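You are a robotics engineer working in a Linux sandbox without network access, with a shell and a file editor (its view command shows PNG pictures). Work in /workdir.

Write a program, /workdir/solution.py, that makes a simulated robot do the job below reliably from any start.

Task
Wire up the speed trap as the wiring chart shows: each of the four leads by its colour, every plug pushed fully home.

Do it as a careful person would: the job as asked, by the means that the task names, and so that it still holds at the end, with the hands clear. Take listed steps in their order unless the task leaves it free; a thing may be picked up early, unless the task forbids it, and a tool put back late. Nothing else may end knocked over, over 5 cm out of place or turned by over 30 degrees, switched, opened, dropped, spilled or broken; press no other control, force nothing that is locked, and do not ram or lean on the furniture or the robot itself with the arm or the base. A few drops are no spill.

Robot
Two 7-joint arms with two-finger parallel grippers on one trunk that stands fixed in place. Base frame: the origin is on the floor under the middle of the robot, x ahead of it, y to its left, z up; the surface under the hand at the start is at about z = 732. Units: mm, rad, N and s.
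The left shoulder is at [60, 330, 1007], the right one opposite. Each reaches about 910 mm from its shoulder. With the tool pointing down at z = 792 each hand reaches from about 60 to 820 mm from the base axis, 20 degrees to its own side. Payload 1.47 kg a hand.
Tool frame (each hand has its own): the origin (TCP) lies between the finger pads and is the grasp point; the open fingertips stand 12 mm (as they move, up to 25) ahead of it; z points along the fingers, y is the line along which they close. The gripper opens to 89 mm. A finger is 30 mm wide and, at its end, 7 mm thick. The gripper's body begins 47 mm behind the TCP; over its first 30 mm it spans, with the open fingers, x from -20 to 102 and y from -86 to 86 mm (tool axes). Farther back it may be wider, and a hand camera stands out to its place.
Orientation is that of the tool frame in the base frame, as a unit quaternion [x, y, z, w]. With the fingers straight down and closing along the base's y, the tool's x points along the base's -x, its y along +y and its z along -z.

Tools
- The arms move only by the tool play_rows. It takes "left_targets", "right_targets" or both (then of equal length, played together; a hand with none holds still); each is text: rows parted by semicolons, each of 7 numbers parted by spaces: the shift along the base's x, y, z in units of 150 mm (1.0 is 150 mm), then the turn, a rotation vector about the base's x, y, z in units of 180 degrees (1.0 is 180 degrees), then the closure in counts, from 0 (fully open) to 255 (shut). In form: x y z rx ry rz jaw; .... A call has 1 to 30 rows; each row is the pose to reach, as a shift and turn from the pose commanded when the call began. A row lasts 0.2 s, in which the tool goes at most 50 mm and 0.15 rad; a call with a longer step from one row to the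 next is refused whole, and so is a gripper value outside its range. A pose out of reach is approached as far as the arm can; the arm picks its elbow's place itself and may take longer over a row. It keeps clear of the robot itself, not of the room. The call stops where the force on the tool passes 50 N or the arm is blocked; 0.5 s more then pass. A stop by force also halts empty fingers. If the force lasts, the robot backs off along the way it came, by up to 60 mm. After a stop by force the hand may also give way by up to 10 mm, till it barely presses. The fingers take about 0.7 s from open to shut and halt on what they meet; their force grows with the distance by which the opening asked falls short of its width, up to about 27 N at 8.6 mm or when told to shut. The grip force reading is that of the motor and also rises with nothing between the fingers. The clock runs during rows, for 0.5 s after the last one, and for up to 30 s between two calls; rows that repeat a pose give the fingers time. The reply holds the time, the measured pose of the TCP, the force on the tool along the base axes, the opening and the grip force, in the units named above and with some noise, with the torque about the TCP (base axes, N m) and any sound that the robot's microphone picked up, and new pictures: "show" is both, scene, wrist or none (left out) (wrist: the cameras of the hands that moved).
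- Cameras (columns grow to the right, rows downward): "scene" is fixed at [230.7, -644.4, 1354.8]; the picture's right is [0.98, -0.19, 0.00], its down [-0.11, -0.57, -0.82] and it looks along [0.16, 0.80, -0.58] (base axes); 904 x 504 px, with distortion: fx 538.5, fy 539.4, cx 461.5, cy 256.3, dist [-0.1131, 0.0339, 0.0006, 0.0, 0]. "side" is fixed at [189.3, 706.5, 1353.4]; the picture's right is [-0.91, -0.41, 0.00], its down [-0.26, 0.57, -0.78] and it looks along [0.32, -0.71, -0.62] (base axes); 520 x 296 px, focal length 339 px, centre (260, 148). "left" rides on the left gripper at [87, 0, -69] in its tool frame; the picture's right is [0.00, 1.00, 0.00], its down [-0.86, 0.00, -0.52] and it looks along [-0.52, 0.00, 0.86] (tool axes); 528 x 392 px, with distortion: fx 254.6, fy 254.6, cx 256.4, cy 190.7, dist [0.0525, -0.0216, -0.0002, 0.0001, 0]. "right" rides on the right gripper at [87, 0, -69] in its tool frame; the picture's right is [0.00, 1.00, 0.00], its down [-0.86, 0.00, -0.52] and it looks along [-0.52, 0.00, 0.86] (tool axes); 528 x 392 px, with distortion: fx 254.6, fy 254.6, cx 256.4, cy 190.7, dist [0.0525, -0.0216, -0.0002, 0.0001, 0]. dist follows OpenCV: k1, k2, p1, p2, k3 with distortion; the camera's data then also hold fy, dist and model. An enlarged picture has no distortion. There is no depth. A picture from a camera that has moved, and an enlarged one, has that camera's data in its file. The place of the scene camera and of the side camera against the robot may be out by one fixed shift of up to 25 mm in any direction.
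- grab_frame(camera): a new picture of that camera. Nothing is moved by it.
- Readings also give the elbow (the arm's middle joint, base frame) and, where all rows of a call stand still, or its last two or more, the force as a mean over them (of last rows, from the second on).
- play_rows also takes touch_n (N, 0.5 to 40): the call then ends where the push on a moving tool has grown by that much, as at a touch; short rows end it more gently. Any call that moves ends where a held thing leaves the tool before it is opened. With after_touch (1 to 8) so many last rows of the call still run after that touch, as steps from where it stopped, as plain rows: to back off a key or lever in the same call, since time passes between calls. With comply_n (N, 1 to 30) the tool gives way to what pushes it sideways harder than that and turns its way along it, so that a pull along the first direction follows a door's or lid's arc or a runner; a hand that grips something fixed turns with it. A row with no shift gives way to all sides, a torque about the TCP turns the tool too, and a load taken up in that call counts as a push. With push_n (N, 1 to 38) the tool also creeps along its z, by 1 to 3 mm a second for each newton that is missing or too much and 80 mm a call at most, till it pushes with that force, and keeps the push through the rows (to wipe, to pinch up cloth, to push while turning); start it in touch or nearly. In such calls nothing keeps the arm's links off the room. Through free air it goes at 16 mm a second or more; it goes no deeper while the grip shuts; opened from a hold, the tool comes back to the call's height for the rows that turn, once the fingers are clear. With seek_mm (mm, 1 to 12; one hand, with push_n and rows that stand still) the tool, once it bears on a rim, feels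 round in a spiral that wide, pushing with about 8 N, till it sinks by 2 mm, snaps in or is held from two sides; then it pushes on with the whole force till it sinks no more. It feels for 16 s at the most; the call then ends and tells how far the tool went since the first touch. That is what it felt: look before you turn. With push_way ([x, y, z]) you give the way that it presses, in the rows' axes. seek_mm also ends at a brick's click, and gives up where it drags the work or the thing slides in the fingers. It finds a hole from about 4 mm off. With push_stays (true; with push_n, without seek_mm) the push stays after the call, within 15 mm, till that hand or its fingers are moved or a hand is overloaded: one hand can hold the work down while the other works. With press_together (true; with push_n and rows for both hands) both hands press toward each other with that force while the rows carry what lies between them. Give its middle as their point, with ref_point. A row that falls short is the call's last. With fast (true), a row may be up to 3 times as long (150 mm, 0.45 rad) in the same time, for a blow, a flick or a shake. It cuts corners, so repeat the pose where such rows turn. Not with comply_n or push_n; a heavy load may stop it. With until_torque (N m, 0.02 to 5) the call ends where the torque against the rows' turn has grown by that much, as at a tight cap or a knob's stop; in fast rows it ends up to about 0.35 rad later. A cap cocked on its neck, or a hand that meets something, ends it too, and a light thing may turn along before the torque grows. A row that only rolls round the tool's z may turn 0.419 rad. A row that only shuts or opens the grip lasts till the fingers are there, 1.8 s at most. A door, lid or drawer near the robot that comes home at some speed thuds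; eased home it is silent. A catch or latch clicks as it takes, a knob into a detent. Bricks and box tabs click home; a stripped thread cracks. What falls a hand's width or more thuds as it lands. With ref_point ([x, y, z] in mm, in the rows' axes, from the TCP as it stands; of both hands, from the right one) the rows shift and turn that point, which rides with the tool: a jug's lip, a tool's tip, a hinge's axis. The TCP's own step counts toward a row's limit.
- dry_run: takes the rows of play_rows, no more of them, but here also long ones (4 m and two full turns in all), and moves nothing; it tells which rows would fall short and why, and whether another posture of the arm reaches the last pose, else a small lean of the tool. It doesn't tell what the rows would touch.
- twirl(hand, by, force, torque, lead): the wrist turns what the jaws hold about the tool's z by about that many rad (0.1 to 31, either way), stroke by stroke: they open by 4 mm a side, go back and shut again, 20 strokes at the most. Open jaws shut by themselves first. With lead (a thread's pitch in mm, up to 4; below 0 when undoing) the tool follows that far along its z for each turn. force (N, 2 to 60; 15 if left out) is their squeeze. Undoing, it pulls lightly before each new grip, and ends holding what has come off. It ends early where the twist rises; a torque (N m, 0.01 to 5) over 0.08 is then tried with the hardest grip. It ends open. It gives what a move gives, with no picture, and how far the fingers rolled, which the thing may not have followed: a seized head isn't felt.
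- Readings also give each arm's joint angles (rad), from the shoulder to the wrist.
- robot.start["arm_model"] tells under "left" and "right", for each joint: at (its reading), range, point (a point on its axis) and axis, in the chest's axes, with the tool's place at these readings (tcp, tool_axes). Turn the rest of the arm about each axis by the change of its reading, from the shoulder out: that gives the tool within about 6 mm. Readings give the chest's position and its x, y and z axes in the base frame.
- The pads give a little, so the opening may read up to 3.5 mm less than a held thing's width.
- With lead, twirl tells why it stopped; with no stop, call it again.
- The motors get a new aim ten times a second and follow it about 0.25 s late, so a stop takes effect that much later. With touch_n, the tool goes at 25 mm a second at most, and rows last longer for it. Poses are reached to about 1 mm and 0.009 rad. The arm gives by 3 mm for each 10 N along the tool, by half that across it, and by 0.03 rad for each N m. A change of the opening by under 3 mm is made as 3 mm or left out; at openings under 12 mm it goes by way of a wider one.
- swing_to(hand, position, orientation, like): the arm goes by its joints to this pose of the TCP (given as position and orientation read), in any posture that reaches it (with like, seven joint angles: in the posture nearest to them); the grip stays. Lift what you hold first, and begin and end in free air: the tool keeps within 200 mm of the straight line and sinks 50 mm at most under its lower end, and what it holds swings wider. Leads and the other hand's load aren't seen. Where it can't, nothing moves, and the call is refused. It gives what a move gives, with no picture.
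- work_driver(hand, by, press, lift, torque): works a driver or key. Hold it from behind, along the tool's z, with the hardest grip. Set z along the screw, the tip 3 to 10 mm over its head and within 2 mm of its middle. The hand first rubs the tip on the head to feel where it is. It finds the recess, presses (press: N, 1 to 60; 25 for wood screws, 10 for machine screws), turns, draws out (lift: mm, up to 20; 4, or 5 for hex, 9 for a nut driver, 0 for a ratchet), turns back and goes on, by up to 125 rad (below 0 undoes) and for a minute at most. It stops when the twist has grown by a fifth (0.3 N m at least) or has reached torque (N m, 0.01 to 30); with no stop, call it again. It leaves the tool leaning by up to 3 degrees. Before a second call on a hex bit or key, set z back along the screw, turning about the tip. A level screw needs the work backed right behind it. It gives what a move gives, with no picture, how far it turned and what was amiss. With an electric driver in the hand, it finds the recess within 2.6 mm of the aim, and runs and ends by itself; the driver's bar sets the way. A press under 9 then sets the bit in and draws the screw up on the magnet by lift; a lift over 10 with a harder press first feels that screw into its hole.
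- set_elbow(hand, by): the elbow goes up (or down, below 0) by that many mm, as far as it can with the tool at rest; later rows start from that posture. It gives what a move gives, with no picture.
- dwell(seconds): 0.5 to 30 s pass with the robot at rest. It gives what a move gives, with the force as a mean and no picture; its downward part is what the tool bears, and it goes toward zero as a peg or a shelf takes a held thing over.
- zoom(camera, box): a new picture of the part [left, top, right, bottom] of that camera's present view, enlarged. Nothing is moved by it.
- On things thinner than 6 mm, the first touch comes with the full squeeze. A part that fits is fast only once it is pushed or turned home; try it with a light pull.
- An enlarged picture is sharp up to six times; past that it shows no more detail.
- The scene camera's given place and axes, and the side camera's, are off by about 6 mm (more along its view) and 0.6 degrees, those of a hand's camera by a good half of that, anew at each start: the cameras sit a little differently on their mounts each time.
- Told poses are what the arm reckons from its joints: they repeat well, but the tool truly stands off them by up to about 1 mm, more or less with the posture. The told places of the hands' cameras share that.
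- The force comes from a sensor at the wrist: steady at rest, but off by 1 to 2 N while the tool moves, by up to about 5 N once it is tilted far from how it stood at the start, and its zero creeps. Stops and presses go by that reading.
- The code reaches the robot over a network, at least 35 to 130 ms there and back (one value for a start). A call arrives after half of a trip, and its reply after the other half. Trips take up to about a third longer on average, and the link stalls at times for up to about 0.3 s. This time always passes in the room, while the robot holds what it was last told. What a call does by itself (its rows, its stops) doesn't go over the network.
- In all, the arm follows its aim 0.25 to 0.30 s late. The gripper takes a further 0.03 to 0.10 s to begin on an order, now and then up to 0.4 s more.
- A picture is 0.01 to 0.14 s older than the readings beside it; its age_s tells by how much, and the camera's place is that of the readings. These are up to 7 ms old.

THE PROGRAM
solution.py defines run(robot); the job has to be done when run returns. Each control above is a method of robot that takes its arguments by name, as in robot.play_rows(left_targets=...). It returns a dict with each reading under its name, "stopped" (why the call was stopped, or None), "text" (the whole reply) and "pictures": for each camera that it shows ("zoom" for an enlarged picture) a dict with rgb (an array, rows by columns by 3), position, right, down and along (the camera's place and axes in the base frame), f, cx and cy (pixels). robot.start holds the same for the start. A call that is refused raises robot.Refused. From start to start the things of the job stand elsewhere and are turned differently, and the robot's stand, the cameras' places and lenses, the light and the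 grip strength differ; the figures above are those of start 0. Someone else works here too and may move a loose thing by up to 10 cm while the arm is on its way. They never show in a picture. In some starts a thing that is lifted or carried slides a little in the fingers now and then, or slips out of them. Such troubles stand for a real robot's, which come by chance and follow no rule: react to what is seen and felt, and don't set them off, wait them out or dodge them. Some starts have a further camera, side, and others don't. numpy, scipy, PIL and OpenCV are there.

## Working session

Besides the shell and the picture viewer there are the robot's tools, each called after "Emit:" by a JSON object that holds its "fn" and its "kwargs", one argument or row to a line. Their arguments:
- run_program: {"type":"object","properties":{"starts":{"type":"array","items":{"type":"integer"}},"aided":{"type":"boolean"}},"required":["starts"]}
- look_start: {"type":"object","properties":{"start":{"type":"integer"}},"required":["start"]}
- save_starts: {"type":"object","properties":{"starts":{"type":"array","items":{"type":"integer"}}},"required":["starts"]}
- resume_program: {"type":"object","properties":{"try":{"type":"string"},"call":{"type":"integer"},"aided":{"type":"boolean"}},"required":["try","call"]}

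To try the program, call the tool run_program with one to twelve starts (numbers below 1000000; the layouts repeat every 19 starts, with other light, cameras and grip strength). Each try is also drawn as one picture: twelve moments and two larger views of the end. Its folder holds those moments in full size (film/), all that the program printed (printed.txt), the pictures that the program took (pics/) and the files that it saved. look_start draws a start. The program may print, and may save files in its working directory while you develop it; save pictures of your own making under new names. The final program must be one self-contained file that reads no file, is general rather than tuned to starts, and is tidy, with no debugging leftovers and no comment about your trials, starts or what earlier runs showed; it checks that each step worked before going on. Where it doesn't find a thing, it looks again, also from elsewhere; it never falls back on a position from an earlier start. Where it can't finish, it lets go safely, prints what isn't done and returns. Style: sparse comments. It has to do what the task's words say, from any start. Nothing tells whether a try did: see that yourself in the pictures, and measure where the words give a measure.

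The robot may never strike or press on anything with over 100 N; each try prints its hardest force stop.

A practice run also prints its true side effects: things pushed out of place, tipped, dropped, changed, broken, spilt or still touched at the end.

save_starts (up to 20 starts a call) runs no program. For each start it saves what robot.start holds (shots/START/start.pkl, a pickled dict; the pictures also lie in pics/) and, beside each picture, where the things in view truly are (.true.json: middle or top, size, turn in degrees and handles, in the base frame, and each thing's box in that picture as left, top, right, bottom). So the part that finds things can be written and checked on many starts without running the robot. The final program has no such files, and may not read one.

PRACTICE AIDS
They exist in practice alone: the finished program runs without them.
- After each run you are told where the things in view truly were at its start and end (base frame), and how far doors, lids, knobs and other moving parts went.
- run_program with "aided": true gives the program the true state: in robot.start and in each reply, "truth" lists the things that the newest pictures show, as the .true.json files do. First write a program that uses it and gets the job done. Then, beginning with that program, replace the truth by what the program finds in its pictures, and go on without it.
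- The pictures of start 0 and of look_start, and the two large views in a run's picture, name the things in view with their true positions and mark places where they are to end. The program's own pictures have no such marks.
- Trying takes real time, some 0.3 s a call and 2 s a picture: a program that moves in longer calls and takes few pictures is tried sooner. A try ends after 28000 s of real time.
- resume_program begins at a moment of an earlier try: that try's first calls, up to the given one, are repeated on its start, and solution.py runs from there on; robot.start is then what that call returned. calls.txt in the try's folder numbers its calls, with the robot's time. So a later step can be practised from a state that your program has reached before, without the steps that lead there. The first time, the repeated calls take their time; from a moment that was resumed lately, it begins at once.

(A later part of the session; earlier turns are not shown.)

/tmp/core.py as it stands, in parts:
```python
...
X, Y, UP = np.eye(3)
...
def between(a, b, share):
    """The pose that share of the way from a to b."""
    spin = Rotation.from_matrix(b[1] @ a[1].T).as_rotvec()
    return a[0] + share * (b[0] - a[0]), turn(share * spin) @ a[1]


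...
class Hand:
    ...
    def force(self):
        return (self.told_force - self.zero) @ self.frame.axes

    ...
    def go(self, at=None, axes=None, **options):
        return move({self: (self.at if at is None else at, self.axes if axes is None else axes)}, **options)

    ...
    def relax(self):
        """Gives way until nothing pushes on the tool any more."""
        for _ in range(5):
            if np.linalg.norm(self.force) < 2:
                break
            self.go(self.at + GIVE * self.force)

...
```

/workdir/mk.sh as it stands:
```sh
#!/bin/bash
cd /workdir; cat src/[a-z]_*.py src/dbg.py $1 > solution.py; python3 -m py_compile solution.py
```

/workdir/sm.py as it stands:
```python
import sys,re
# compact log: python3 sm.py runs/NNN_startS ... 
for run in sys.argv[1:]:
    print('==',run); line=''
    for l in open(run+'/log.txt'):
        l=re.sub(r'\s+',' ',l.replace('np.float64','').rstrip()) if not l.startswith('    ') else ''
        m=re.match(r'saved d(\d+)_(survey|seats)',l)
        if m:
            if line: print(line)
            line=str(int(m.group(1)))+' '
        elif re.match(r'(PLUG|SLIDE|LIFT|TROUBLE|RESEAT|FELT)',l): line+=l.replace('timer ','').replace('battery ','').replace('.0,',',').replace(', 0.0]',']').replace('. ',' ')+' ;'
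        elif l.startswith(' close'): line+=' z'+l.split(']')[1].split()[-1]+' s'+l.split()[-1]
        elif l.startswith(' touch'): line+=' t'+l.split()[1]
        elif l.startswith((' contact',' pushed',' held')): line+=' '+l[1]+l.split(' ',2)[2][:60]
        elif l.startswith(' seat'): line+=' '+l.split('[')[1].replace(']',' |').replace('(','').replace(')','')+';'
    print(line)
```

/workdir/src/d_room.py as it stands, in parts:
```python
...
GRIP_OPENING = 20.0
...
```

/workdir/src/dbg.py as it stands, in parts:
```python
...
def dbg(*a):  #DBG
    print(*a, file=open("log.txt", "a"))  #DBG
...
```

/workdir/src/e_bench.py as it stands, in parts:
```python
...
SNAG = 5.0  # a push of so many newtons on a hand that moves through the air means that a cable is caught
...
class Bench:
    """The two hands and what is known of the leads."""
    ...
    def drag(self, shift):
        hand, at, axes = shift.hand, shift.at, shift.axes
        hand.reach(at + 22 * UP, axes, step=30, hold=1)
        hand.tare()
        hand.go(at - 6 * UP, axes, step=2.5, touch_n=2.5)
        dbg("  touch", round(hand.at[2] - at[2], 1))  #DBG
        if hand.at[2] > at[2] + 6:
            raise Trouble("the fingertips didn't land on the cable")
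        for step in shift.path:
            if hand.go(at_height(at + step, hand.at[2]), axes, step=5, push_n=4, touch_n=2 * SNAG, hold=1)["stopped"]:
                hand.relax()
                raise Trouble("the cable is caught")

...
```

Emit:
{"fn": "run_program", "kwargs": {
  "starts": [776015,318456,924036,446806,860112,921689,812279,660376,36491,580170,310485,808476]
}}

```text
start 776015: the program ran to its end; ended at 824 s after 545 calls; force stops 1, the hardest at 50 N; side effects: none; picture: runs/021_start776015/film.png
truly, at the start (base frame, mm): yellow lead middle [225.0, -1.0, 735.0]; yellow plug middle [223.0, 227.0, 738.0], turned 7.0 degrees; yellow plug middle [227.0, -229.0, 738.0], turned 22.0 degrees; blue lead middle [421.0, -55.0, 735.0]; blue plug middle [444.0, 180.0, 738.0], turned 1.0 degrees; blue plug middle [405.0, -290.0, 738.0], turned -1.0 degrees; red lead middle [397.0, -153.0, 738.0]; red plug middle [459.0, -10.0, 738.0], turned 160.0 degrees; red plug middle [339.0, -297.0, 738.0], turned -22.0 degrees; black lead middle [404.0, 52.0, 736.0]; black plug middle [363.0, 202.0, 738.0], turned 12.0 degrees; black plug middle [459.0, -94.0, 738.0], turned -147.0 degrees
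truly, at the end (base frame, mm): yellow lead middle [351.0, -48.0, 751.0]; yellow plug middle [458.0, 72.0, 767.0], turned 99.0 degrees; yellow plug middle [458.0, -168.0, 768.0], turned 53.0 degrees; blue lead middle [353.0, -109.0, 747.0]; blue plug middle [458.0, 30.0, 768.0], turned -80.0 degrees; blue plug middle [458.0, -248.0, 768.0], turned -92.0 degrees; red lead middle [372.0, -55.0, 764.0]; red plug middle [456.0, -12.0, 768.0], turned 89.0 degrees; red plug middle [456.0, -93.0, 768.0], turned 90.0 degrees; black lead middle [372.0, 196.0, 752.0]; black plug middle [455.0, 230.0, 768.0], turned -98.0 degrees; black plug middle [456.0, 156.0, 768.0], turned -89.0 degrees; new coil middle [360.0, -450.0, 755.0], turned -82.0 degrees; scrap tray middle [500.0, -450.0, 746.0], turned -90.0 degrees; clamp nut middle [464.0, -670.0, 804.0], turned -90.0 degrees; clamp bridge middle [510.0, -670.0, 802.0], turned -90.0 degrees
All four leads are plugged in.

start 318456: the program ran to its end; ended at 868 s after 506 calls; force stops 0; side effects: none; picture: runs/021_start318456/film.png
truly, at the start (base frame, mm): yellow lead middle [342.0, -181.0, 735.0]; yellow plug middle [332.0, 46.0, 738.0], turned 13.0 degrees; yellow plug middle [352.0, -409.0, 738.0], turned 150.0 degrees; blue lead middle [505.0, -207.0, 735.0]; blue plug middle [539.0, 26.0, 738.0], turned 12.0 degrees; blue plug middle [470.0, -440.0, 738.0], turned 4.0 degrees; red lead middle [507.0, -226.0, 737.0]; red plug middle [493.0, -71.0, 738.0], turned 6.0 degrees; red plug middle [507.0, -382.0, 738.0], turned 176.0 degrees; black lead middle [509.0, -51.0, 735.0]; black plug middle [538.0, 102.0, 738.0], turned 140.0 degrees; black plug middle [480.0, -204.0, 738.0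], turned 107.0 degrees; new coil middle [460.0, -550.0, 755.0], turned -82.0 degrees
truly, at the end (base frame, mm): yellow lead middle [451.0, -149.0, 749.0]; yellow plug middle [558.0, -28.0, 768.0], turned 99.0 degrees; yellow plug middle [558.0, -268.0, 768.0], turned -102.0 degrees; blue lead middle [454.0, -211.0, 747.0]; blue plug middle [558.0, -70.0, 768.0], turned -87.0 degrees; blue plug middle [558.0, -348.0, 768.0], turned 94.0 degrees; red lead middle [473.0, -156.0, 759.0]; red plug middle [556.0, -112.0, 768.0], turned 90.0 degrees; red plug middle [556.0, -193.0, 768.0], turned 91.0 degrees; black lead middle [472.0, 93.0, 752.0]; black plug middle [556.0, 130.0, 768.0], turned -99.0 degrees; black plug middle [556.0, 56.0, 768.0], turned -83.0 degrees; new coil middle [460.0, -550.0, 755.0], turned -82.0 degrees; scrap tray middle [600.0, -550.0, 746.0], turned -90.0 degrees
All four leads are plugged in.

start 924036: the program ran to its end; ended at 769 s after 481 calls; force stops 0; side effects: none; picture: runs/021_start924036/film.png
truly, at the start (base frame, mm): yellow lead middle [364.0, -123.0, 735.0]; yellow plug middle [394.0, 99.0, 738.0], turned 176.0 degrees; yellow plug middle [331.0, -347.0, 738.0], turned -13.0 degrees; blue lead middle [365.0, -63.0, 735.0]; blue plug middle [316.0, 167.0, 738.0], turned 15.0 degrees; blue plug middle [415.0, -294.0, 738.0], turned 162.0 degrees; red lead middle [363.0, -94.0, 736.0]; red plug middle [444.0, 37.0, 738.0], turned 150.0 degrees; red plug middle [320.0, -239.0, 738.0], turned 0.0 degrees; black lead middle [413.0, 23.0, 736.0]; black plug middle [438.0, 177.0, 738.0], turned -10.0 degrees; black plug middle [403.0, -132.0, 738.0], turned 178.0 degrees; new coil middle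 [360.0, -450.0, 755.0], turned -82.0 degrees; wiring chart middle [782.0, -14.0, 923.0], turned -89.0 degrees; scrap tray middle [500.0, -450.0, 746.0], turned -90.0 degrees
truly, at the end (base frame, mm): yellow lead middle [352.0, -55.0, 747.0]; yellow plug middle [458.0, 72.0, 768.0], turned 77.0 degrees; yellow plug middle [458.0, -168.0, 768.0], turned -91.0 degrees; blue lead middle [353.0, -106.0, 748.0]; blue plug middle [458.0, 30.0, 768.0], turned -89.0 degrees; blue plug middle [458.0, -248.0, 768.0], turned -93.0 degrees; red lead middle [372.0, -56.0, 757.0]; red plug middle [456.0, -12.0, 769.0], turned -93.0 degrees; red plug middle [456.0, -93.0, 768.0], turned -85.0 degrees; black lead middle [372.0, 181.0, 760.0]; black plug middle [456.0, 230.0, 768.0], turned -88.0 degrees; black plug middle [456.0, 156.0, 768.0], turned 95.0 degrees; new coil middle [360.0, -450.0, 755.0], turned -82.0 degrees; scrap tray middle [500.0, -450.0, 746.0], turned -90.0 degrees; clamp nut middle [464.0, -670.0, 804.0], turned -90.0 degrees; clamp bridge middle [510.0, -670.0, 802.0], turned -90.0 degrees
All four leads are plugged in.

start 446806: the program ran to its end; ended at 737 s after 463 calls; force stops 0; side effects: none; picture: runs/021_start446806/film.png
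truly, at the start (base frame, mm): yellow lead middle [417.0, -201.0, 734.0]; yellow plug middle [460.0, 23.0, 738.0], turned 172.0 degrees; yellow plug middle [376.0, -426.0, 736.0], turned -5.0 degrees; blue lead middle [395.0, -182.0, 736.0]; blue plug middle [381.0, 54.0, 738.0], turned 5.0 degrees; blue plug middle [413.0, -418.0, 737.0], turned -149.0 degrees; red lead middle [406.0, -193.0, 736.0]; red plug middle [343.0, -53.0, 738.0], turned 30.0 degrees; red plug middle [445.0, -343.0, 738.0], turned -171.0 degrees; black lead middle [384.0, -10.0, 735.0]; black plug middle [333.0, 136.0, 738.0], turned 180.0 degrees; black plug middle [435.0, -158.0, 738.0], turned 12.0 degrees; new coil middle [410.0, -550.0, 755.0], turned -82.0 degrees; scrap tray middle [550.0, -550.0, 746.0], turned -90.0 degrees; wiring chart middle [841.0, -106.0, 923.0], turned -90.0 degrees
truly, at the end (base frame, mm): yellow lead middle [402.0, -153.0, 749.0]; yellow plug middle [508.0, -28.0, 768.0], turned -73.0 degrees; yellow plug middle [508.0, -268.0, 768.0], turned 91.0 degrees; blue lead middle [404.0, -205.0, 750.0]; blue plug middle [508.0, -70.0, 768.0], turned 91.0 degrees; blue plug middle [508.0, -348.0, 768.0], turned 88.0 degrees; red lead middle [422.0, -149.0, 757.0]; red plug middle [506.0, -112.0, 769.0], turned 109.0 degrees; red plug middle [506.0, -193.0, 768.0], turned 89.0 degrees; black lead middle [422.0, 93.0, 754.0]; black plug middle [506.0, 130.0, 768.0], turned 106.0 degrees; black plug middle [506.0, 56.0, 769.0], turned -77.0 degrees; new coil middle [410.0, -550.0, 755.0], turned -82.0 degrees; scrap tray middle [550.0, -550.0, 746.0], turned -90.0 degrees; clamp nut middle [514.0, -770.0, 804.0], turned -90.0 degrees
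All four leads are plugged in.

start 860112: the program ran to its end; ended at 833 s after 507 calls; force stops 0; side effects: none; picture: runs/021_start860112/film.png
truly, at the start (base frame, mm): yellow lead middle [357.0, -32.0, 735.0]; yellow plug middle [329.0, 193.0, 738.0], turned 17.0 degrees; yellow plug middle [345.0, -257.0, 738.0], turned 0.0 degrees; blue lead middle [413.0, -122.0, 735.0]; blue plug middle [408.0, 113.0, 738.0], turned 9.0 degrees; blue plug middle [418.0, -359.0, 738.0], turned 44.0 degrees; red lead middle [335.0, -114.0, 735.0]; red plug middle [337.0, 42.0, 738.0], turned 13.0 degrees; red plug middle [329.0, -270.0, 738.0], turned 172.0 degrees; black lead middle [374.0, 98.0, 735.0]; black plug middle [394.0, 252.0, 738.0], turned 172.0 degrees; black plug middle [354.0, -56.0, 738.0], turned -11.0 degrees; new coil middle [360.0, -450.0, 755.0], turned -82.0 degrees; scrap tray middle [500.0, -450.0, 746.0], turned -90.0 degrees; wiring chart middle [785.0, -8.0, 923.0], turned -90.0 degrees
truly, at the end (base frame, mm): yellow lead middle [351.0, -49.0, 749.0]; yellow plug middle [458.0, 72.0, 768.0], turned -95.0 degrees; yellow plug middle [458.0, -168.0, 768.0], turned -103.0 degrees; blue lead middle [354.0, -111.0, 747.0]; blue plug middle [458.0, 30.0, 768.0], turned -87.0 degrees; blue plug middle [458.0, -248.0, 768.0], turned 107.0 degrees; red lead middle [370.0, -52.0, 760.0]; red plug middle [456.0, -12.0, 768.0], turned -90.0 degrees; red plug middle [456.0, -93.0, 769.0], turned -89.0 degrees; black lead middle [372.0, 197.0, 755.0]; black plug middle [455.0, 230.0, 768.0], turned 100.0 degrees; black plug middle [456.0, 156.0, 768.0], turned -83.0 degrees; new coil middle [360.0, -450.0, 755.0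], turned -82.0 degrees; scrap tray middle [500.0, -450.0, 746.0], turned -90.0 degrees; clamp nut middle [464.0, -670.0, 804.0], turned -90.0 degrees; clamp bridge middle [510.0, -670.0, 802.0], turned -90.0 degrees
Trying again: the blue plug isn't where it was.
All four leads are plugged in.

start 921689: the program ran to its end; ended at 804 s after 496 calls; force stops 0; side effects: none; picture: runs/021_start921689/film.png
truly, at the start (base frame, mm): yellow lead middle [228.0, 80.0, 735.0]; yellow plug middle [219.0, 308.0, 738.0], turned 9.0 degrees; yellow plug middle [238.0, -148.0, 738.0], turned 21.0 degrees; blue lead middle [394.0, 5.0, 737.0]; blue plug middle [442.0, 234.0, 738.0], turned -2.0 degrees; blue plug middle [344.0, -225.0, 737.0], turned -160.0 degrees; red lead middle [387.0, 32.0, 735.0]; red plug middle [343.0, 181.0, 738.0], turned -169.0 degrees; red plug middle [432.0, -118.0, 738.0], turned 27.0 degrees; black lead middle [421.0, 161.0, 735.0]; black plug middle [397.0, 314.0, 738.0], turned 32.0 degrees; black plug middle [438.0, 6.0, 738.0], turned 169.0 degrees; wiring chart middle [793.0, 95.0, 923.0], turned -90.0 degrees
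truly, at the end (base frame, mm): yellow lead middle [351.0, 51.0, 749.0]; yellow plug middle [458.0, 172.0, 768.0], turned -71.0 degrees; yellow plug middle [458.0, -68.0, 768.0], turned 93.0 degrees; blue lead middle [355.0, -5.0, 749.0]; blue plug middle [458.0, 130.0, 768.0], turned 94.0 degrees; blue plug middle [458.0, -148.0, 768.0], turned -90.0 degrees; red lead middle [372.0, 45.0, 752.0]; red plug middle [456.0, 88.0, 768.0], turned -93.0 degrees; red plug middle [456.0, 7.0, 768.0], turned -90.0 degrees; black lead middle [373.0, 294.0, 759.0]; black plug middle [455.0, 330.0, 768.0], turned -96.0 degrees; black plug middle [456.0, 256.0, 768.0], turned -89.0 degrees; new coil middle [360.0, -350.0, 755.0], turned -82.0 degrees; clamp nut middle [464.0, -570.0, 804.0], turned -90.0 degrees; clamp bridge middle [510.0, -570.0, 802.0], turned -90.0 degrees; burnt coil middle [510.0, -570.0, 765.0], turned -90.0 degrees
All four leads are plugged in.

start 812279: the program ran to its end; ended at 694 s after 453 calls; force stops 0; side effects: none; picture: runs/021_start812279/film.png
truly, at the start (base frame, mm): yellow lead middle [345.0, -73.0, 735.0]; yellow plug middle [356.0, 155.0, 738.0], turned 6.0 degrees; yellow plug middle [334.0, -301.0, 738.0], turned 17.0 degrees; blue lead middle [275.0, -72.0, 735.0]; blue plug middle [292.0, 163.0, 738.0], turned 4.0 degrees; blue plug middle [258.0, -308.0, 738.0], turned 13.0 degrees; red lead middle [422.0, -20.0, 735.0]; red plug middle [430.0, 135.0, 738.0], turned 172.0 degrees; red plug middle [413.0, -176.0, 738.0], turned 98.0 degrees; black lead middle [396.0, 85.0, 735.0]; black plug middle [386.0, 240.0, 738.0], turned 157.0 degrees; black plug middle [407.0, -71.0, 738.0], turned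 28.0 degrees; wiring chart middle [780.0, -6.0, 923.0], turned -90.0 degrees
truly, at the end (base frame, mm): yellow lead middle [351.0, -57.0, 747.0]; yellow plug middle [458.0, 72.0, 768.0], turned -90.0 degrees; yellow plug middle [458.0, -168.0, 768.0], turned 177.0 degrees; blue lead middle [354.0, -106.0, 748.0]; blue plug middle [458.0, 30.0, 768.0], turned -80.0 degrees; blue plug middle [458.0, -248.0, 768.0], turned -100.0 degrees; red lead middle [371.0, -50.0, 757.0]; red plug middle [456.0, -12.0, 769.0], turned -94.0 degrees; red plug middle [456.0, -93.0, 768.0], turned -64.0 degrees; black lead middle [372.0, 198.0, 755.0]; black plug middle [456.0, 230.0, 768.0], turned 111.0 degrees; black plug middle [456.0, 156.0, 769.0], turned -83.0 degrees; new coil middle [360.0, -450.0, 755.0], turned -82.0 degrees; scrap tray middle [500.0, -450.0, 746.0], turned -90.0 degrees; clamp nut middle [464.0, -670.0, 804.0], turned -90.0 degrees; clamp bridge middle [510.0, -670.0, 802.0], turned -90.0 degrees
All four leads are plugged in.

start 660376: the program ran to its end; ended at 732 s after 450 calls; force stops 0; side effects: none; picture: runs/021_start660376/film.png
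truly, at the start (base frame, mm): yellow lead middle [261.0, -46.0, 735.0]; yellow plug middle [263.0, 181.0, 738.0], turned 6.0 degrees; yellow plug middle [259.0, -275.0, 738.0], turned 18.0 degrees; blue lead middle [304.0, -170.0, 735.0]; blue plug middle [303.0, 66.0, 738.0], turned 6.0 degrees; blue plug middle [304.0, -406.0, 738.0], turned 7.0 degrees; red lead middle [416.0, -222.0, 735.0]; red plug middle [428.0, -67.0, 738.0], turned 175.0 degrees; red plug middle [405.0, -377.0, 738.0], turned 11.0 degrees; black lead middle [383.0, -36.0, 735.0]; black plug middle [369.0, 119.0, 738.0], turned 156.0 degrees; black plug middle [397.0, -191.0, 738.0], turned 54.0 degrees; new coil middle [360.0, -500.0, 755.0], turned -82.0 degrees; scrap tray middle [500.0, -500.0, 746.0], turned -90.0 degrees
truly, at the end (base frame, mm): yellow lead middle [351.0, -99.0, 749.0]; yellow plug middle [458.0, 22.0, 768.0], turned -75.0 degrees; yellow plug middle [458.0, -218.0, 768.0], turned 93.0 degrees; blue lead middle [353.0, -160.0, 747.0]; blue plug middle [458.0, -20.0, 768.0], turned 37.0 degrees; blue plug middle [458.0, -298.0, 768.0], turned -96.0 degrees; red lead middle [372.0, -111.0, 760.0]; red plug middle [456.0, -62.0, 768.0], turned -82.0 degrees; red plug middle [456.0, -143.0, 768.0], turned 92.0 degrees; black lead middle [372.0, 147.0, 754.0]; black plug middle [456.0, 180.0, 768.0], turned -115.0 degrees; black plug middle [456.0, 106.0, 768.0], turned -87.0 degrees; new coil middle [360.0, -500.0, 755.0], turned -82.0 degrees; scrap tray middle [500.0, -500.0, 746.0], turned -90.0 degrees; clamp bridge middle [510.0, -720.0, 802.0], turned -90.0 degrees; burnt coil middle [510.0, -720.0, 765.0], turned -90.0 degrees
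All four leads are plugged in.

start 36491: the program ran to its end; ended at 692 s after 449 calls; force stops 0; side effects: none; picture: runs/021_start36491/film.png
truly, at the start (base frame, mm): yellow lead middle [414.0, 40.0, 736.0]; yellow plug middle [390.0, 266.0, 738.0], turned 5.0 degrees; yellow plug middle [434.0, -186.0, 738.0], turned -176.0 degrees; blue lead middle [333.0, 63.0, 735.0]; blue plug middle [348.0, 298.0, 738.0], turned 2.0 degrees; blue plug middle [318.0, -173.0, 738.0], turned 4.0 degrees; red lead middle [414.0, 18.0, 735.0]; red plug middle [460.0, 165.0, 738.0], turned 168.0 degrees; red plug middle [370.0, -131.0, 738.0], turned 6.0 degrees; black lead middle [482.0, 147.0, 735.0]; black plug middle [446.0, 299.0, 738.0], turned -178.0 degrees; black plug middle [492.0, -9.0, 738.0], turned 15.0 degrees
truly, at the end (base frame, mm): yellow lead middle [407.0, 10.0, 748.0]; yellow plug middle [508.0, 122.0, 768.0], turned -91.0 degrees; yellow plug middle [508.0, -118.0, 768.0], turned -93.0 degrees; blue lead middle [403.0, -59.0, 748.0]; blue plug middle [508.0, 80.0, 768.0], turned -80.0 degrees; blue plug middle [508.0, -198.0, 768.0], turned -99.0 degrees; red lead middle [423.0, 1.0, 753.0]; red plug middle [506.0, 38.0, 768.0], turned -92.0 degrees; red plug middle [506.0, -43.0, 768.0], turned -83.0 degrees; black lead middle [420.0, 247.0, 754.0]; black plug middle [506.0, 280.0, 768.0], turned 91.0 degrees; black plug middle [506.0, 206.0, 769.0], turned -8.0 degrees; new coil middle [410.0, -400.0, 755.0], turned -82.0 degrees; clamp nut middle [514.0, -620.0, 804.0], turned -90.0 degrees; scrap tray middle [550.0, -400.0, 746.0], turned -90.0 degrees; clamp bridge middle [560.0, -620.0, 802.0], turned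 -90.0 degrees
All four leads are plugged in.

start 580170: the program ran to its end; ended at 757 s after 492 calls; force stops 0; side effects: none; picture: runs/021_start580170/film.png
truly, at the start (base frame, mm): yellow lead middle [269.0, -102.0, 734.0]; yellow plug middle [267.0, 126.0, 738.0], turned 179.0 degrees; yellow plug middle [274.0, -330.0, 737.0], turned 24.0 degrees; blue lead middle [344.0, -86.0, 735.0]; blue plug middle [306.0, 147.0, 738.0], turned 11.0 degrees; blue plug middle [389.0, -318.0, 738.0], turned -149.0 degrees; red lead middle [364.0, -43.0, 735.0]; red plug middle [348.0, 112.0, 738.0], turned -179.0 degrees; red plug middle [378.0, -198.0, 738.0], turned 32.0 degrees; black lead middle [405.0, 62.0, 735.0]; black plug middle [427.0, 216.0, 738.0], turned 147.0 degrees; black plug middle [384.0, -93.0, 738.0], turned 3.0 degrees; wiring chart middle [784.0, -10.0, 923.0], turned -90.0 degrees; new coil middle [360.0, -450.0, 755.0], turned -82.0 degrees; scrap tray middle [500.0, -450.0, 746.0], turned -90.0 degrees
truly, at the end (base frame, mm): yellow lead middle [350.0, -54.0, 752.0]; yellow plug middle [458.0, 72.0, 768.0], turned 90.0 degrees; yellow plug middle [458.0, -168.0, 768.0], turned 90.0 degrees; blue lead middle [354.0, -108.0, 748.0]; blue plug middle [458.0, 30.0, 768.0], turned -92.0 degrees; blue plug middle [458.0, -248.0, 768.0], turned -91.0 degrees; red lead middle [372.0, -48.0, 754.0]; red plug middle [456.0, -12.0, 768.0], turned 102.0 degrees; red plug middle [456.0, -93.0, 769.0], turned -86.0 degrees; black lead middle [372.0, 197.0, 753.0]; black plug middle [456.0, 230.0, 768.0], turned 88.0 degrees; black plug middle [456.0, 156.0, 768.0], turned -90.0 degrees; new coil middle [360.0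, -450.0, 755.0], turned -82.0 degrees; scrap tray middle [500.0, -450.0, 746.0], turned -90.0 degrees; clamp nut middle [464.0, -670.0, 804.0], turned -90.0 degrees; clamp bridge middle [510.0, -670.0, 802.0], turned -90.0 degrees
All four leads are plugged in.

start 310485: the program ran to its end; ended at 667 s after 427 calls; force stops 0; side effects: none; picture: runs/021_start310485/film.png
truly, at the start (base frame, mm): yellow lead middle [235.0, -3.0, 735.0]; yellow plug middle [230.0, 225.0, 738.0], turned 8.0 degrees; yellow plug middle [240.0, -231.0, 738.0], turned 20.0 degrees; blue lead middle [333.0, -32.0, 735.0]; blue plug middle [283.0, 199.0, 738.0], turned 18.0 degrees; blue plug middle [383.0, -262.0, 738.0], turned 19.0 degrees; red lead middle [314.0, -125.0, 735.0]; red plug middle [322.0, 31.0, 738.0], turned 172.0 degrees; red plug middle [307.0, -280.0, 738.0], turned 102.0 degrees; black lead middle [380.0, -7.0, 735.0]; black plug middle [354.0, 146.0, 738.0], turned 162.0 degrees; black plug middle [406.0, -161.0, 738.0], turned 36.0 degrees; wiring chart middle [788.0, -17.0, 923.0], turned -91.0 degrees; new coil middle [360.0, -450.0, 755.0], turned -82.0 degrees; scrap tray middle [500.0, -450.0, 746.0], turned -90.0 degrees
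truly, at the end (base frame, mm): yellow lead middle [351.0, -48.0, 751.0]; yellow plug middle [458.0, 72.0, 768.0], turned 91.0 degrees; yellow plug middle [458.0, -168.0, 768.0], turned -82.0 degrees; blue lead middle [353.0, -111.0, 748.0]; blue plug middle [458.0, 30.0, 768.0], turned -92.0 degrees; blue plug middle [458.0, -248.0, 768.0], turned -91.0 degrees; red lead middle [372.0, -49.0, 754.0]; red plug middle [456.0, -12.0, 768.0], turned -94.0 degrees; red plug middle [456.0, -93.0, 768.0], turned -88.0 degrees; black lead middle [372.0, 197.0, 754.0]; black plug middle [455.0, 230.0, 769.0], turned 177.0 degrees; black plug middle [456.0, 156.0, 768.0], turned -88.0 degrees; new coil middle [360.0, -450.0, 755.0], turned -82.0 degrees; scrap tray middle [500.0, -450.0, 746.0], turned -90.0 degrees; clamp nut middle [464.0, -670.0, 804.0], turned -90.0 degrees; clamp bridge middle [510.0, -670.0, 802.0], turned -90.0 degrees
All four leads are plugged in.

start 808476: the program ran to its end; ended at 694 s after 440 calls; force stops 0; side effects: none; picture: runs/021_start808476/film.png
truly, at the start (base frame, mm): yellow lead middle [280.0, -70.0, 735.0]; yellow plug middle [281.0, 158.0, 738.0], turned 6.0 degrees; yellow plug middle [280.0, -298.0, 738.0], turned 19.0 degrees; blue lead middle [349.0, -193.0, 734.0]; blue plug middle [365.0, 42.0, 738.0], turned 174.0 degrees; blue plug middle [334.0, -429.0, 737.0], turned 19.0 degrees; red lead middle [419.0, -219.0, 735.0]; red plug middle [383.0, -67.0, 738.0], turned -175.0 degrees; red plug middle [455.0, -370.0, 738.0], turned 174.0 degrees; black lead middle [408.0, 5.0, 735.0]; black plug middle [367.0, 155.0, 738.0], turned 168.0 degrees; black plug middle [449.0, -146.0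, 738.0], turned 42.0 degrees; new coil middle [410.0, -550.0, 755.0], turned -82.0 degrees
truly, at the end (base frame, mm): yellow lead middle [401.0, -149.0, 751.0]; yellow plug middle [508.0, -28.0, 768.0], turned 93.0 degrees; yellow plug middle [508.0, -268.0, 768.0], turned 84.0 degrees; blue lead middle [404.0, -212.0, 747.0]; blue plug middle [508.0, -70.0, 768.0], turned 80.0 degrees; blue plug middle [508.0, -348.0, 768.0], turned 95.0 degrees; red lead middle [421.0, -150.0, 755.0]; red plug middle [506.0, -112.0, 769.0], turned 114.0 degrees; red plug middle [506.0, -193.0, 768.0], turned -90.0 degrees; black lead middle [422.0, 97.0, 754.0]; black plug middle [506.0, 130.0, 768.0], turned -140.0 degrees; black plug middle [506.0, 56.0, 768.0], turned -91.0 degrees; new coil middle [410.0, -550.0, 755.0], turned -82.0 degrees; scrap tray middle [550.0, -550.0, 746.0], turned -90.0 degrees; clamp nut middle [514.0, -770.0, 804.0], turned -90.0 degrees
All four leads are plugged in.
```

```bash
cd /workdir && grep -n "50 N\|passed\|overload\|blocked" runs/021_start776015/log.txt | cut -c1-300; python3 sm.py runs/021_start776015 runs/021_start860112 | cut -c1-230; cat runs/021_start*/log.txt | grep -c "^  contact"; cat runs/021_start*/log.txt | grep -c "^PLUG"; cat runs/021_start*/log.txt | grep "TROUBLE"
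```

```text
290:    l [-97.5 -37.1  22. ] off [ 0.3 -0.4  6.2] 0.004 w 0.0 0.2 F [-0.29963942  0.10107531  0.4       ] j7 -2.466 stopped in row 11 (left hand): the force on the tool passed its limit at 50 N (the readings are from after the t 373.4 
== runs/021_start776015
1 FELT left [-190 30 25.] -1.4 731.6 ;FELT right [-200 -190 25.] 0.7 732.4 ;
2 PLUG OUT left ; z7. s1.06 t0.1 c[-8.9 0. 0.4] p[-4.2 -0. 0.6] 0.02 p[0.5 0.1 0.7] [-13. 0. 2.] snap
5 LIFT POWER left 18 14.0 [-74 -22 28.] [[-50, 29, -2.0]] ; t0.3 h2.3 0
6 PLUG POWER right ; z7.6 s1.23 t0.4 c[-7.5 -0. -0.1] p[-4.1 -0. 0.4] 0.01 p[ 1.3 -0.3 0.1] [-12. -0. -1.] snap
9 LIFT COIL left 18 14.0 [ -78 -125 26.] [[-41, 41]] ; t0.1 h2.3 0
10 PLUG trap COIL right ; z6. s1.0 t0.2 c[-8.7 -0.1 -0.3] p[-4.4 -0.2 -0. ] 0.01 p[ 1.1 -0.2 -0. ] [-14. 1. 1.] snap
13 SLIDE COIL left 2 0 [-98 -37 28.] [[-13, 7]] ; t0.2
14 PLUG COIL left ; z5.4 s1.0 t0.3 c[-7.2 0. 0.3] p[-4.3 0. 0.5] 0.01 p[1.2 0.1 0.5] [-14. 2. 2.] snap
17 SLIDE trap GATE A left 8 0 [-244 -263 28.] [[56, 15]] ; t0.1
18 PLUG trap GATE A right ; z5.4 s1.0 t0.3 c[-10.7 -0.1 -0.2] p[-3.9 -0.3 -0.4] 0.01 p[ 1.5 -0.3 -0.3] [-13. 0. 1.] snap
21 SLIDE trap GATE B left 2 0 [ -62 -323 28.] [[-15, 0]] ; t-0.2
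22 PLUG trap GATE B right ; z6.5 s1.0 t0.4 c[-12.8 -0.3 0.2] p[-4.8 -0.5 -0.8] 0.01 p[ 0.6 -0.3 -0.8] [-14. 1. 3.] snap
25 SLIDE STOP left 8 0 [-42 39 28.] [[-41, -41]] ; t-0.2
26 PLUG STOP left ; z6.3 s1.0 t0.1 c[-15.5 0.1 0.9] p[-7.8 -0.1 -1.9] 0.01 p[-1.2 0.1 -1.4] [-15. 0. 0.] snap
29 PLUG START left ; z5.7 s1.0 t0.2 c[-16.4 0.3 0.7] p[-16.2 -0. 0.6] 0.01 c[-16.3 0.1 3.5] p[-15.9 -0.2 3.4] 0.01 c[-16.4 3.2 0.4] p[-16.2 3. 0.7] 0.01 c[-16.1 -3.1 1.1] p[-15.9 -3.1 0.6] 0.01 c[-14.4 0.3 -2.4] p[-8.9 0.2 -2.9] 0
== runs/021_start860112
1 FELT left [-220 30 25.] 0.1 732.2 ;FELT right [-220 -190 25.] -0.4 732.5 ;
2 PLUG OUT left ; z6.4 s1.13 t0.2 c[-8.7 -0.3 0.4] p[-4.1 -0.2 0.9] 0.02 p[ 0.6 -0.3 0.6] [-15. 1. 3.] snap
5 LIFT POWER left 31 20.0 [-120 -91 26.] [[-50, 29, -0.0]] ; t3.9 h12.5 0
6 PLUG POWER right ; z6.2 s0.91 t-0.1 c[-10. -0.5 -0.6] p[-5.7 -1. -0.3] 0.01 p[-0.3 -1. -0.2] [-14. -2. 1.] snap
9 SLIDE COIL left 6 0 [-131 -114 28.] [[-28, 0]] ; t-0.4
10 SLIDE COIL left 4 0 [-148 -68 28.] [[-14, -24]] ; t-0.2
11 PLUG COIL left ; z5.9 s1.0 t0.2 c[-8.5 0.2 -0.1] p[-4. 0.1 0.2] 0.01 p[1.1 0.3 0.2] [-14. 1. 1.] snap
14 SLIDE trap COIL left 2 0 [-146 -289 28.] [[-13, 7]] ; t0.1
15 PLUG trap COIL right ; z6.9 s1.0 t0.0 c[-8.3 -0.9 0. ] p[-4.7 -0.7 0.1] 0.01 p[ 0.2 -1. 0. ] [-13. -1. 2.] snap
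18 PLUG trap GATE A right ; z5.3 s1.0 t0.1 c[-13.4 -0.1 0.4] p[-5.2 -0.7 -0.4] 0.01 p[ 0.3 -0.7 -0.3] [-15. 0. 2.] snap
21 PLUG trap GATE B right ; z4.7 s0.7TROUBLE the blue plug isn't where it was ;
23 PLUG trap GATE B right ; z6.2 s0.76 t0.0 c[-12.9 -0.8 0.3] p[-5.1 -0.7 -0.4] 0.01 p[ 0.1 -0.6 -0.3] [-14. -1. 2.] snap
26 SLIDE STOP left 4 0 [-54 5 28.] [[-27, -7]] ; t-0.3
27 PLUG STOP left ; z5.8 s1.0 t0.2 c[-11.4 0.4 0. ] p[-4.4 0.2 -0.4] 0.01 p[ 0.9 0.1 -0.3] [-13. 1. 1.] snap
30 SLIDE START left 8 0 [-133 74 28.] [[-0, -58]] ; t-0.1
31 PLUG START left ; z6.3 s1.0 t0.4 c[-10.2 -0.2 -0.1] p[-4.8 -0.3 0.3] 0.01 p[ 0.7 -0.1 0.3] [-13. 0. 2.] snap -0.2, 0.2 | 2.0; -0.4, -0.2 | 2.0; -0.1, 0.2 | 2.0; 0.1, 0.0 | 2.0; -0.2, 0.0 | 2.0; -0.6, 0.0 | 2.0; -0.2, -0.5 | 2.0
102
97
TROUBLE the blue plug isn't where it was
```

```bash
cd /workdir && sed -n 284,296p runs/021_start776015/log.txt | cut -c1-420; grep -n -i "force\|stop" runs/021_start776015/printed.txt | head; grep -h "passed its limit" runs/0*/log.txt | wc -l
```

```text
    r [-149.6 -512.1  287.7] off [0.4 0.2 0.2] 0.006 w 88.7 0.0 F [-0.30003828  0.0998851   0.1       ] j7 -2.559  t 364.4 
  room timer COIL [ 11. 146.  -1.  99.] False
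    dry left [-111.  -30.   28.] {}
SLIDE timer COIL left 2 0 [-98. -37.  28.] [[-13.0, 7.0, 0.0]]
    l [-97.5 -37.1 165. ] off [-0.6  0.7  0.9] 0.005 w 0.0 23.1 F [ 0.6010721   0.29784616 -0.2       ] j7 -2.368  t 369.1 
    l [-97.5 -37.1  50. ] off [ 0.1  0.3 -0.7] 0.004 w 0.0 22.3 F [0.7007128  0.19748815 0.        ] j7 -2.443  t 370.7 
    l [-97.5 -37.1  22. ] off [ 0.3 -0.4  6.2] 0.004 w 0.0 0.2 F [-0.29963942  0.10107531  0.4       ] j7 -2.466 stopped in row 11 (left hand): the force on the tool passed its limit at 50 N (the readings are from after the t 373.4 
  touch 0.2
    l [-110.5  -29.6   28.2] off [ 1.9 -1.6 -0.7] 0.008 w 0.0 0.0 F [ 2.09819323 -0.50752849  4.6       ] j7 -2.452  t 375.0 
    l [-108.6  -31.2  180. ] off [-1.3  0.5 -2.4] 0.003 w 0.0 0.1 F [-0.09928205  0.20035737 -0.2       ] j7 -2.349  t 381.6 
    l [-194.5    7.7  288.1] off [-0.4 -0.1 -0.5] 0.009 w 88.7 0.2 F [ 0.10107531  0.29963942 -0.2       ] j7 -2.133  t 384.4 
    r [-194.5 -307.7  288.1] off [-0.3  0.   0.1] 0.005 w 88.7 0.0 F [ 0.10007659 -0.19996169  0.4       ] j7 -2.403  t 384.4 
    l [-82.8  67.7 259.5] off [0.2 0.3 0.5] 0.007 w 88.7 0.1 F [-0.7989189   0.30286729  0.2       ] j7 -2.798  t 386.3 
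10
```

```bash
cd /workdir && python3 sm.py runs/021_start776015 | tail -2 | cut -c200-700; grep -n -A22 "^PLUG timer START" runs/021_start776015/log.txt | cut -c1-170 | head -18; ls runs/021_start776015/*held.pkl
```

```text
.4 0.3 -2.4] p[-8.9 0.2 -2.9] 0.01 p[ 3.4 0.3 -1.7] [-19. -1. 0.] snap -0.8, 0.0 | 2.0; -0.8, -0.2 | 2.0; -0.2, 0.2 | 2.0; -0.2, 0.0 | 2.0; -0.3, 0.2 | 2.0; -0.8, 0.2 | 2.0; -0.2, 0.2 | 2.0; -0.1, 0.5 | 2.0;
616:PLUG timer START left
617-    l [-149.1  126.3  165. ] off [ 1.  -0.3 -0.3] 0.004 w 20.3 0.0 F [-0.10035801 -0.0996407   0.2       ] j7 -0.976  t 726.3 
618-    l [-221.6  107.3   85. ] off [-0.5 -0.3  0.1] 0.002 w 20.3 0.0 F [ 0.29928077 -0.20107467 -0.1       ] j7 -0.864  t 727.9 
619-saved d030_close
620-  close [-0.5  0.3 -0.6] [-224.7  117.3    5.7] [-0.25  0.97 -0.  ] 1.0
621-    l [-222.1  107.7   39.2] off [ 0.3  0.6 -0.2] 0.003 w 20.3 0.1 F [ 0.29928077 -0.20107467  0.1       ] j7 -0.862  t 729.4 
622-    l [-222.1  107.7   21. ] off [ 0.4 -0.2  4.2] 0.003 w 20.3 0.1 F [ 0.19928141 -0.20071602  0.9       ] j7 -0.852 stopped in row 10 (left hand): the force on the t
623-  touch 0.2 [ 0.4 -0.2  0. ]
624-    l [-221.8  107.5   25.7] off [ 0.   0.  -0.5] 0.0 w 20.3 0.0 F [ 0.29892211 -0.30107403  0.6       ] j7 -0.852  t 732.8 
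625-    l [-221.8  107.5   25.2] off [0.  0.  0.1] 0.008 w 11.9 28.4 F [-0.10035801 -0.0996407  -0.2       ] j7 -0.845  t 734.4 
626-    l [-221.8  107.5   85. ] off [0.  0.  0.1] 0.012 w 11.9 27.9 F [ 0.10035801  0.0996407  -0.9       ] j7 -0.845  t 737.4 
627-    l [-58.1  -0.   85. ] off [-0.2 -0.6 -0.2] 0.008 w 11.9 28.2 F [-0.29999807  0.00107596 -0.7       ] j7 -2.473  t 745.8 
628-    l [-43.1  -0.   56.7] off [ 0.2 -0.   0.3] 0.004 w 11.9 27.6 F [-0.09928205  0.20035737 -0.6       ] j7 -2.452  t 748.0 
629-saved d031_held
630-    l [-25.1  -0.   56.7] off [-14.4   0.3  -0.3] 0.003 w 11.9 28.3 F [-0.50107274 -0.29820481 -0.3       ] j7 -2.456 stopped in row 5 (left hand): the force on the t
631-  contact [-16.4   0.3   0.7]
632-    l [-37.5   0.2  56.3] off [-1.9 -0.3 -0.2] 0.003 w 11.9 27.9 F [-4.10033228 -0.08529461  0.5       ] j7 -2.456  t 750.4 
633-     F [-4.1 -0.1  0.5] [-16.3  -0.1   0.4]
runs/021_start776015/d004_held.pkl
runs/021_start776015/d008_held.pkl
runs/021_start776015/d012_held.pkl
runs/021_start776015/d016_held.pkl
runs/021_start776015/d020_held.pkl
runs/021_start776015/d024_held.pkl
runs/021_start776015/d028_held.pkl
runs/021_start776015/d031_held.pkl
runs/021_start776015/d032_held.pkl
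runs/021_start776015/d033_held.pkl
runs/021_start776015/d034_held.pkl
runs/021_start776015/d035_held.pkl
```

```bash
cd /workdir && grep -H -B1 "passed its limit" runs/0*/log.txt | cut -c1-200 | tail -24; cat t6.py | head -30
```

```text
--
runs/015_start15/log.txt-    r [-21.8  84.7  85.2] off [ 6.8  1.1 -1.8] 0.015 w 20.1 0.1 F [-5.89997536  0.01705304 -1.4       ] j7 -2.115  t 196.0 
runs/015_start15/log.txt:    r [-15.   85.8 200. ] off [  0.2  -2.6 -97.5] 0.005 w 20.1 0.1 F [-0.20086627 -0.29942068  0.        ] j7 -2.115 stopped in row 3 (right hand): the force on the tool passe
--
runs/015_start15/log.txt-    l [-43.   -1.   50.5] off [14.3  0.2  0.1] 0.021 w 12.1 27.7 F [ 0.60127658 -1.39945221 -4.6       ] j7 -2.314  t 576.0 
runs/015_start15/log.txt:    l [-28.7  -0.8  85. ] off [ -1.5   0.3 -22.4] 0.007 w 12.1 28.2 F [-2.30045505  0.49790214 -1.        ] j7 -2.346 stopped in row 2 (left hand): the force on the tool passe
--
runs/015_start16/log.txt-    l [-168.8  -37.    52.7] off [-1.8  0.7 -3. ] 0.004 w 0.0 19.5 F [ 8.40012697 -0.19459428 -0.4       ] j7 -2.634  t 953.6 
runs/015_start16/log.txt:    l [-170.6  -36.3  200. ] off [ 14.4   6.6 -36.8] 0.034 w 0.0 18.9 F [ 1.50070758 -1.09903447  1.8       ] j7 -2.707 stopped in row 4 (left hand): the force on the tool pas
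--
runs/015_start2/log.txt-    l [-23.1 -84.6  84.9] off [ 8.  -1.1 -1.2] 0.02 w 20.0 0.0 F [-4.59976965  0.1100872  -0.7       ] j7 -2.018  t 526.4 
runs/015_start2/log.txt:    l [-15.1 -85.7 200. ] off [  0.3   2.  -93.1] 0.004 w 20.0 0.0 F [-0.50043738 -0.19890306  0.6       ] j7 -2.035 stopped in row 3 (left hand): the force on the tool passed 
--
runs/015_start5/log.txt-    r [-20.1  84.6  84.4] off [ 6.  -3.1 -1.2] 0.025 w 20.7 0.0 F [-12.49945398   0.32194759  -4.3       ] j7 -2.199  t 368.9 
runs/015_start5/log.txt:    r [-14.1  81.5 200. ] off [  -0.3   -1.9 -106.1] 0.013 w 20.7 0.0 F [-0.19964852  0.20035086 -0.7       ] j7 -2.201 stopped in row 3 (right hand): the force on the tool pas
--
runs/015_start7/log.txt-    r [-21.8  84.3  88.3] off [ 7.4 -4.  -0.9] 0.018 w 20.5 0.6 F [-8.59934647  0.22636336 -5.        ] j7 -2.222  t 203.1 
runs/015_start7/log.txt:    r [-14.4  80.3 200. ] off [  -0.3   -2.2 -100.8] 0.004 w 20.2 0.1 F [ 0.09846672 -0.50030421  0.5       ] j7 -2.231 stopped in row 2 (right hand): the force on the tool pas
--
runs/015_start7/log.txt-    l [-22.6  -1.3  84.8] off [ 7.   0.1 -1.3] 0.018 w 20.2 0.1 F [-6.40046824  1.09727219 -1.6       ] j7 -2.068  t 681.8 
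runs/015_start7/log.txt:    l [-15.6  -1.2 200. ] off [  -0.     2.5 -101.3] 0.022 w 20.2 0.0 F [-0.10029833  0.69995732 -0.3       ] j7 -2.098 stopped in row 3 (left hand): the force on the tool pass
--
runs/021_start776015/log.txt-    l [-97.5 -37.1  50. ] off [ 0.1  0.3 -0.7] 0.004 w 0.0 22.3 F [0.7007128  0.19748815 0.        ] j7 -2.443  t 370.7 
runs/021_start776015/log.txt:    l [-97.5 -37.1  22. ] off [ 0.3 -0.4  6.2] 0.004 w 0.0 0.2 F [-0.29963942  0.10107531  0.4       ] j7 -2.466 stopped in row 11 (left hand): the force on the tool passe
exec(open('dev.py').read())
ims=[]
for pat in sys.argv[1:]:
  for f in sorted(glob.glob(pat)):
    d=load(f); v=d['views'][0]; at,ax=d['pose']; im=(255*(v.rgb/255.)**.75).astype(np.uint8)
    p=Plug(d['colour'],at+ax@[-GRIP_BACK,0,GRIP_DEPTH],-ax[:,0]); draw_plug(im,v,p)
    c=v.project(p.point(-8.0)).astype(int); im=np.pad(im,((150,150),(150,150),(0,0)))[c[1]+150-150:c[1]+150+190,c[0]+150-90:c[0]+150+90].copy()
    cv2.putText(im,f.split('start')[1][:8],(2,12),0,.4,(255,255,255),1); ims.append(im)
mont(ims,9,'v/a.png')
```

```bash
cd /workdir && python3 t6.py 'runs/021_start776015/d0[0-2]*held.pkl' 'runs/021_start776015/d03[15]*held.pkl'
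```

```text
(no output)
```

View /workdir/v/a.png

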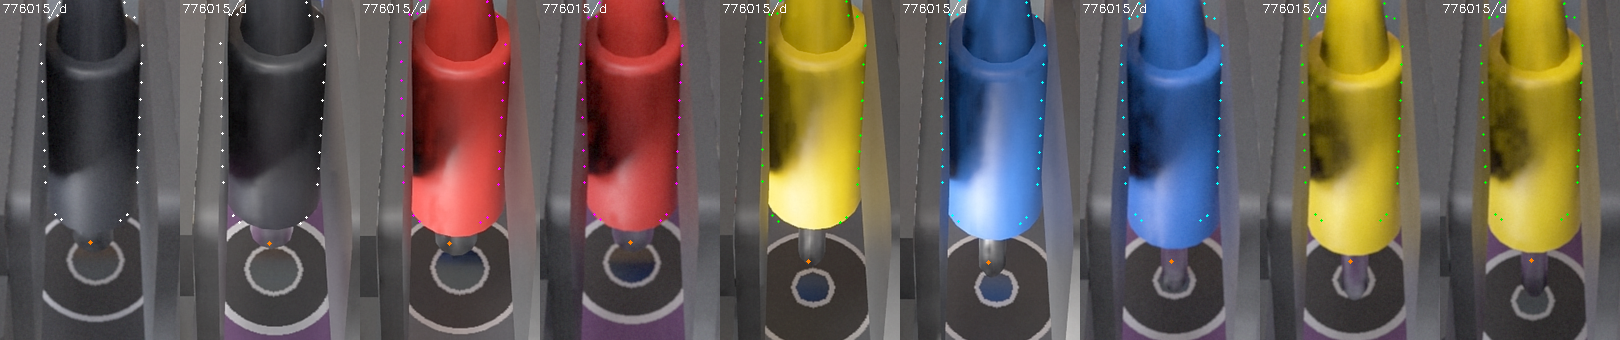

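```bash
cd /workdir && sed -i 's/hand.go(at - 6 \* UP, axes, step=2.5, touch_n=2.5)/hand.go(at - 6 * UP, axes, step=1.5, touch_n=2.5)/' src/e_bench.py && cat > faults.py <<'EOF'


import random as _r
_carry, _seat, _init = Bench.carry, Bench.seat, Bench.__init__
_F = {"drops": 0, "short": 0}
def _i(self, robot):
    _r.seed(int(sum(robot.start["pictures"]["left"]["rgb"].ravel()[:5000].astype(int))))
    _init(self, robot)
def _c(self, hand, at, axes, hold=0):
    if _F["drops"] < 4 and _r.random() < 0.14:
        _F["drops"] += 1
        share = _r.uniform(0.3, 1.0)
        hand.go(*between((hand.at, hand.axes), (at, axes), share), step=10, spin=0.1, touch_n=SNAG)
        dbg("TROUBLE INJECT drop", np.round(hand.at))
        hand.go(hold=3, opening=24)
        hand.go(hold=3, opening=0)
    return _carry(self, hand, at, axes, hold)
def _s(self, hand, socket, snapped=False):
    if _F["short"] < 2 and not snapped and hand.force[0] < -5 and _r.random() < 0.25:
        _F["short"] += 1
        dbg("TROUBLE INJECT short")
        hand.relax()
        if _r.random() < 0.5:
            hand.go(hand.at - 3 * X)
        self.home.add(socket)
        hand.go(hold=2, opening=GRIP_OPENING)
        hand.go(hand.at + 30 * UP - 3 * X, step=10)
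        return
    return _seat(self, hand, socket, snapped)
Bench.carry, Bench.seat, Bench.__init__ = _c, _s, _i
EOF
./mk.sh faults.py; python3 -c "
import random
random.seed(6)
print([random.randrange(20,50000)*19+l for l in (17,16,9,0,3,4,8,13)])"
```

```text
[714892, 100716, 604342, 949468, 326138, 46231, 939, 181653]
```

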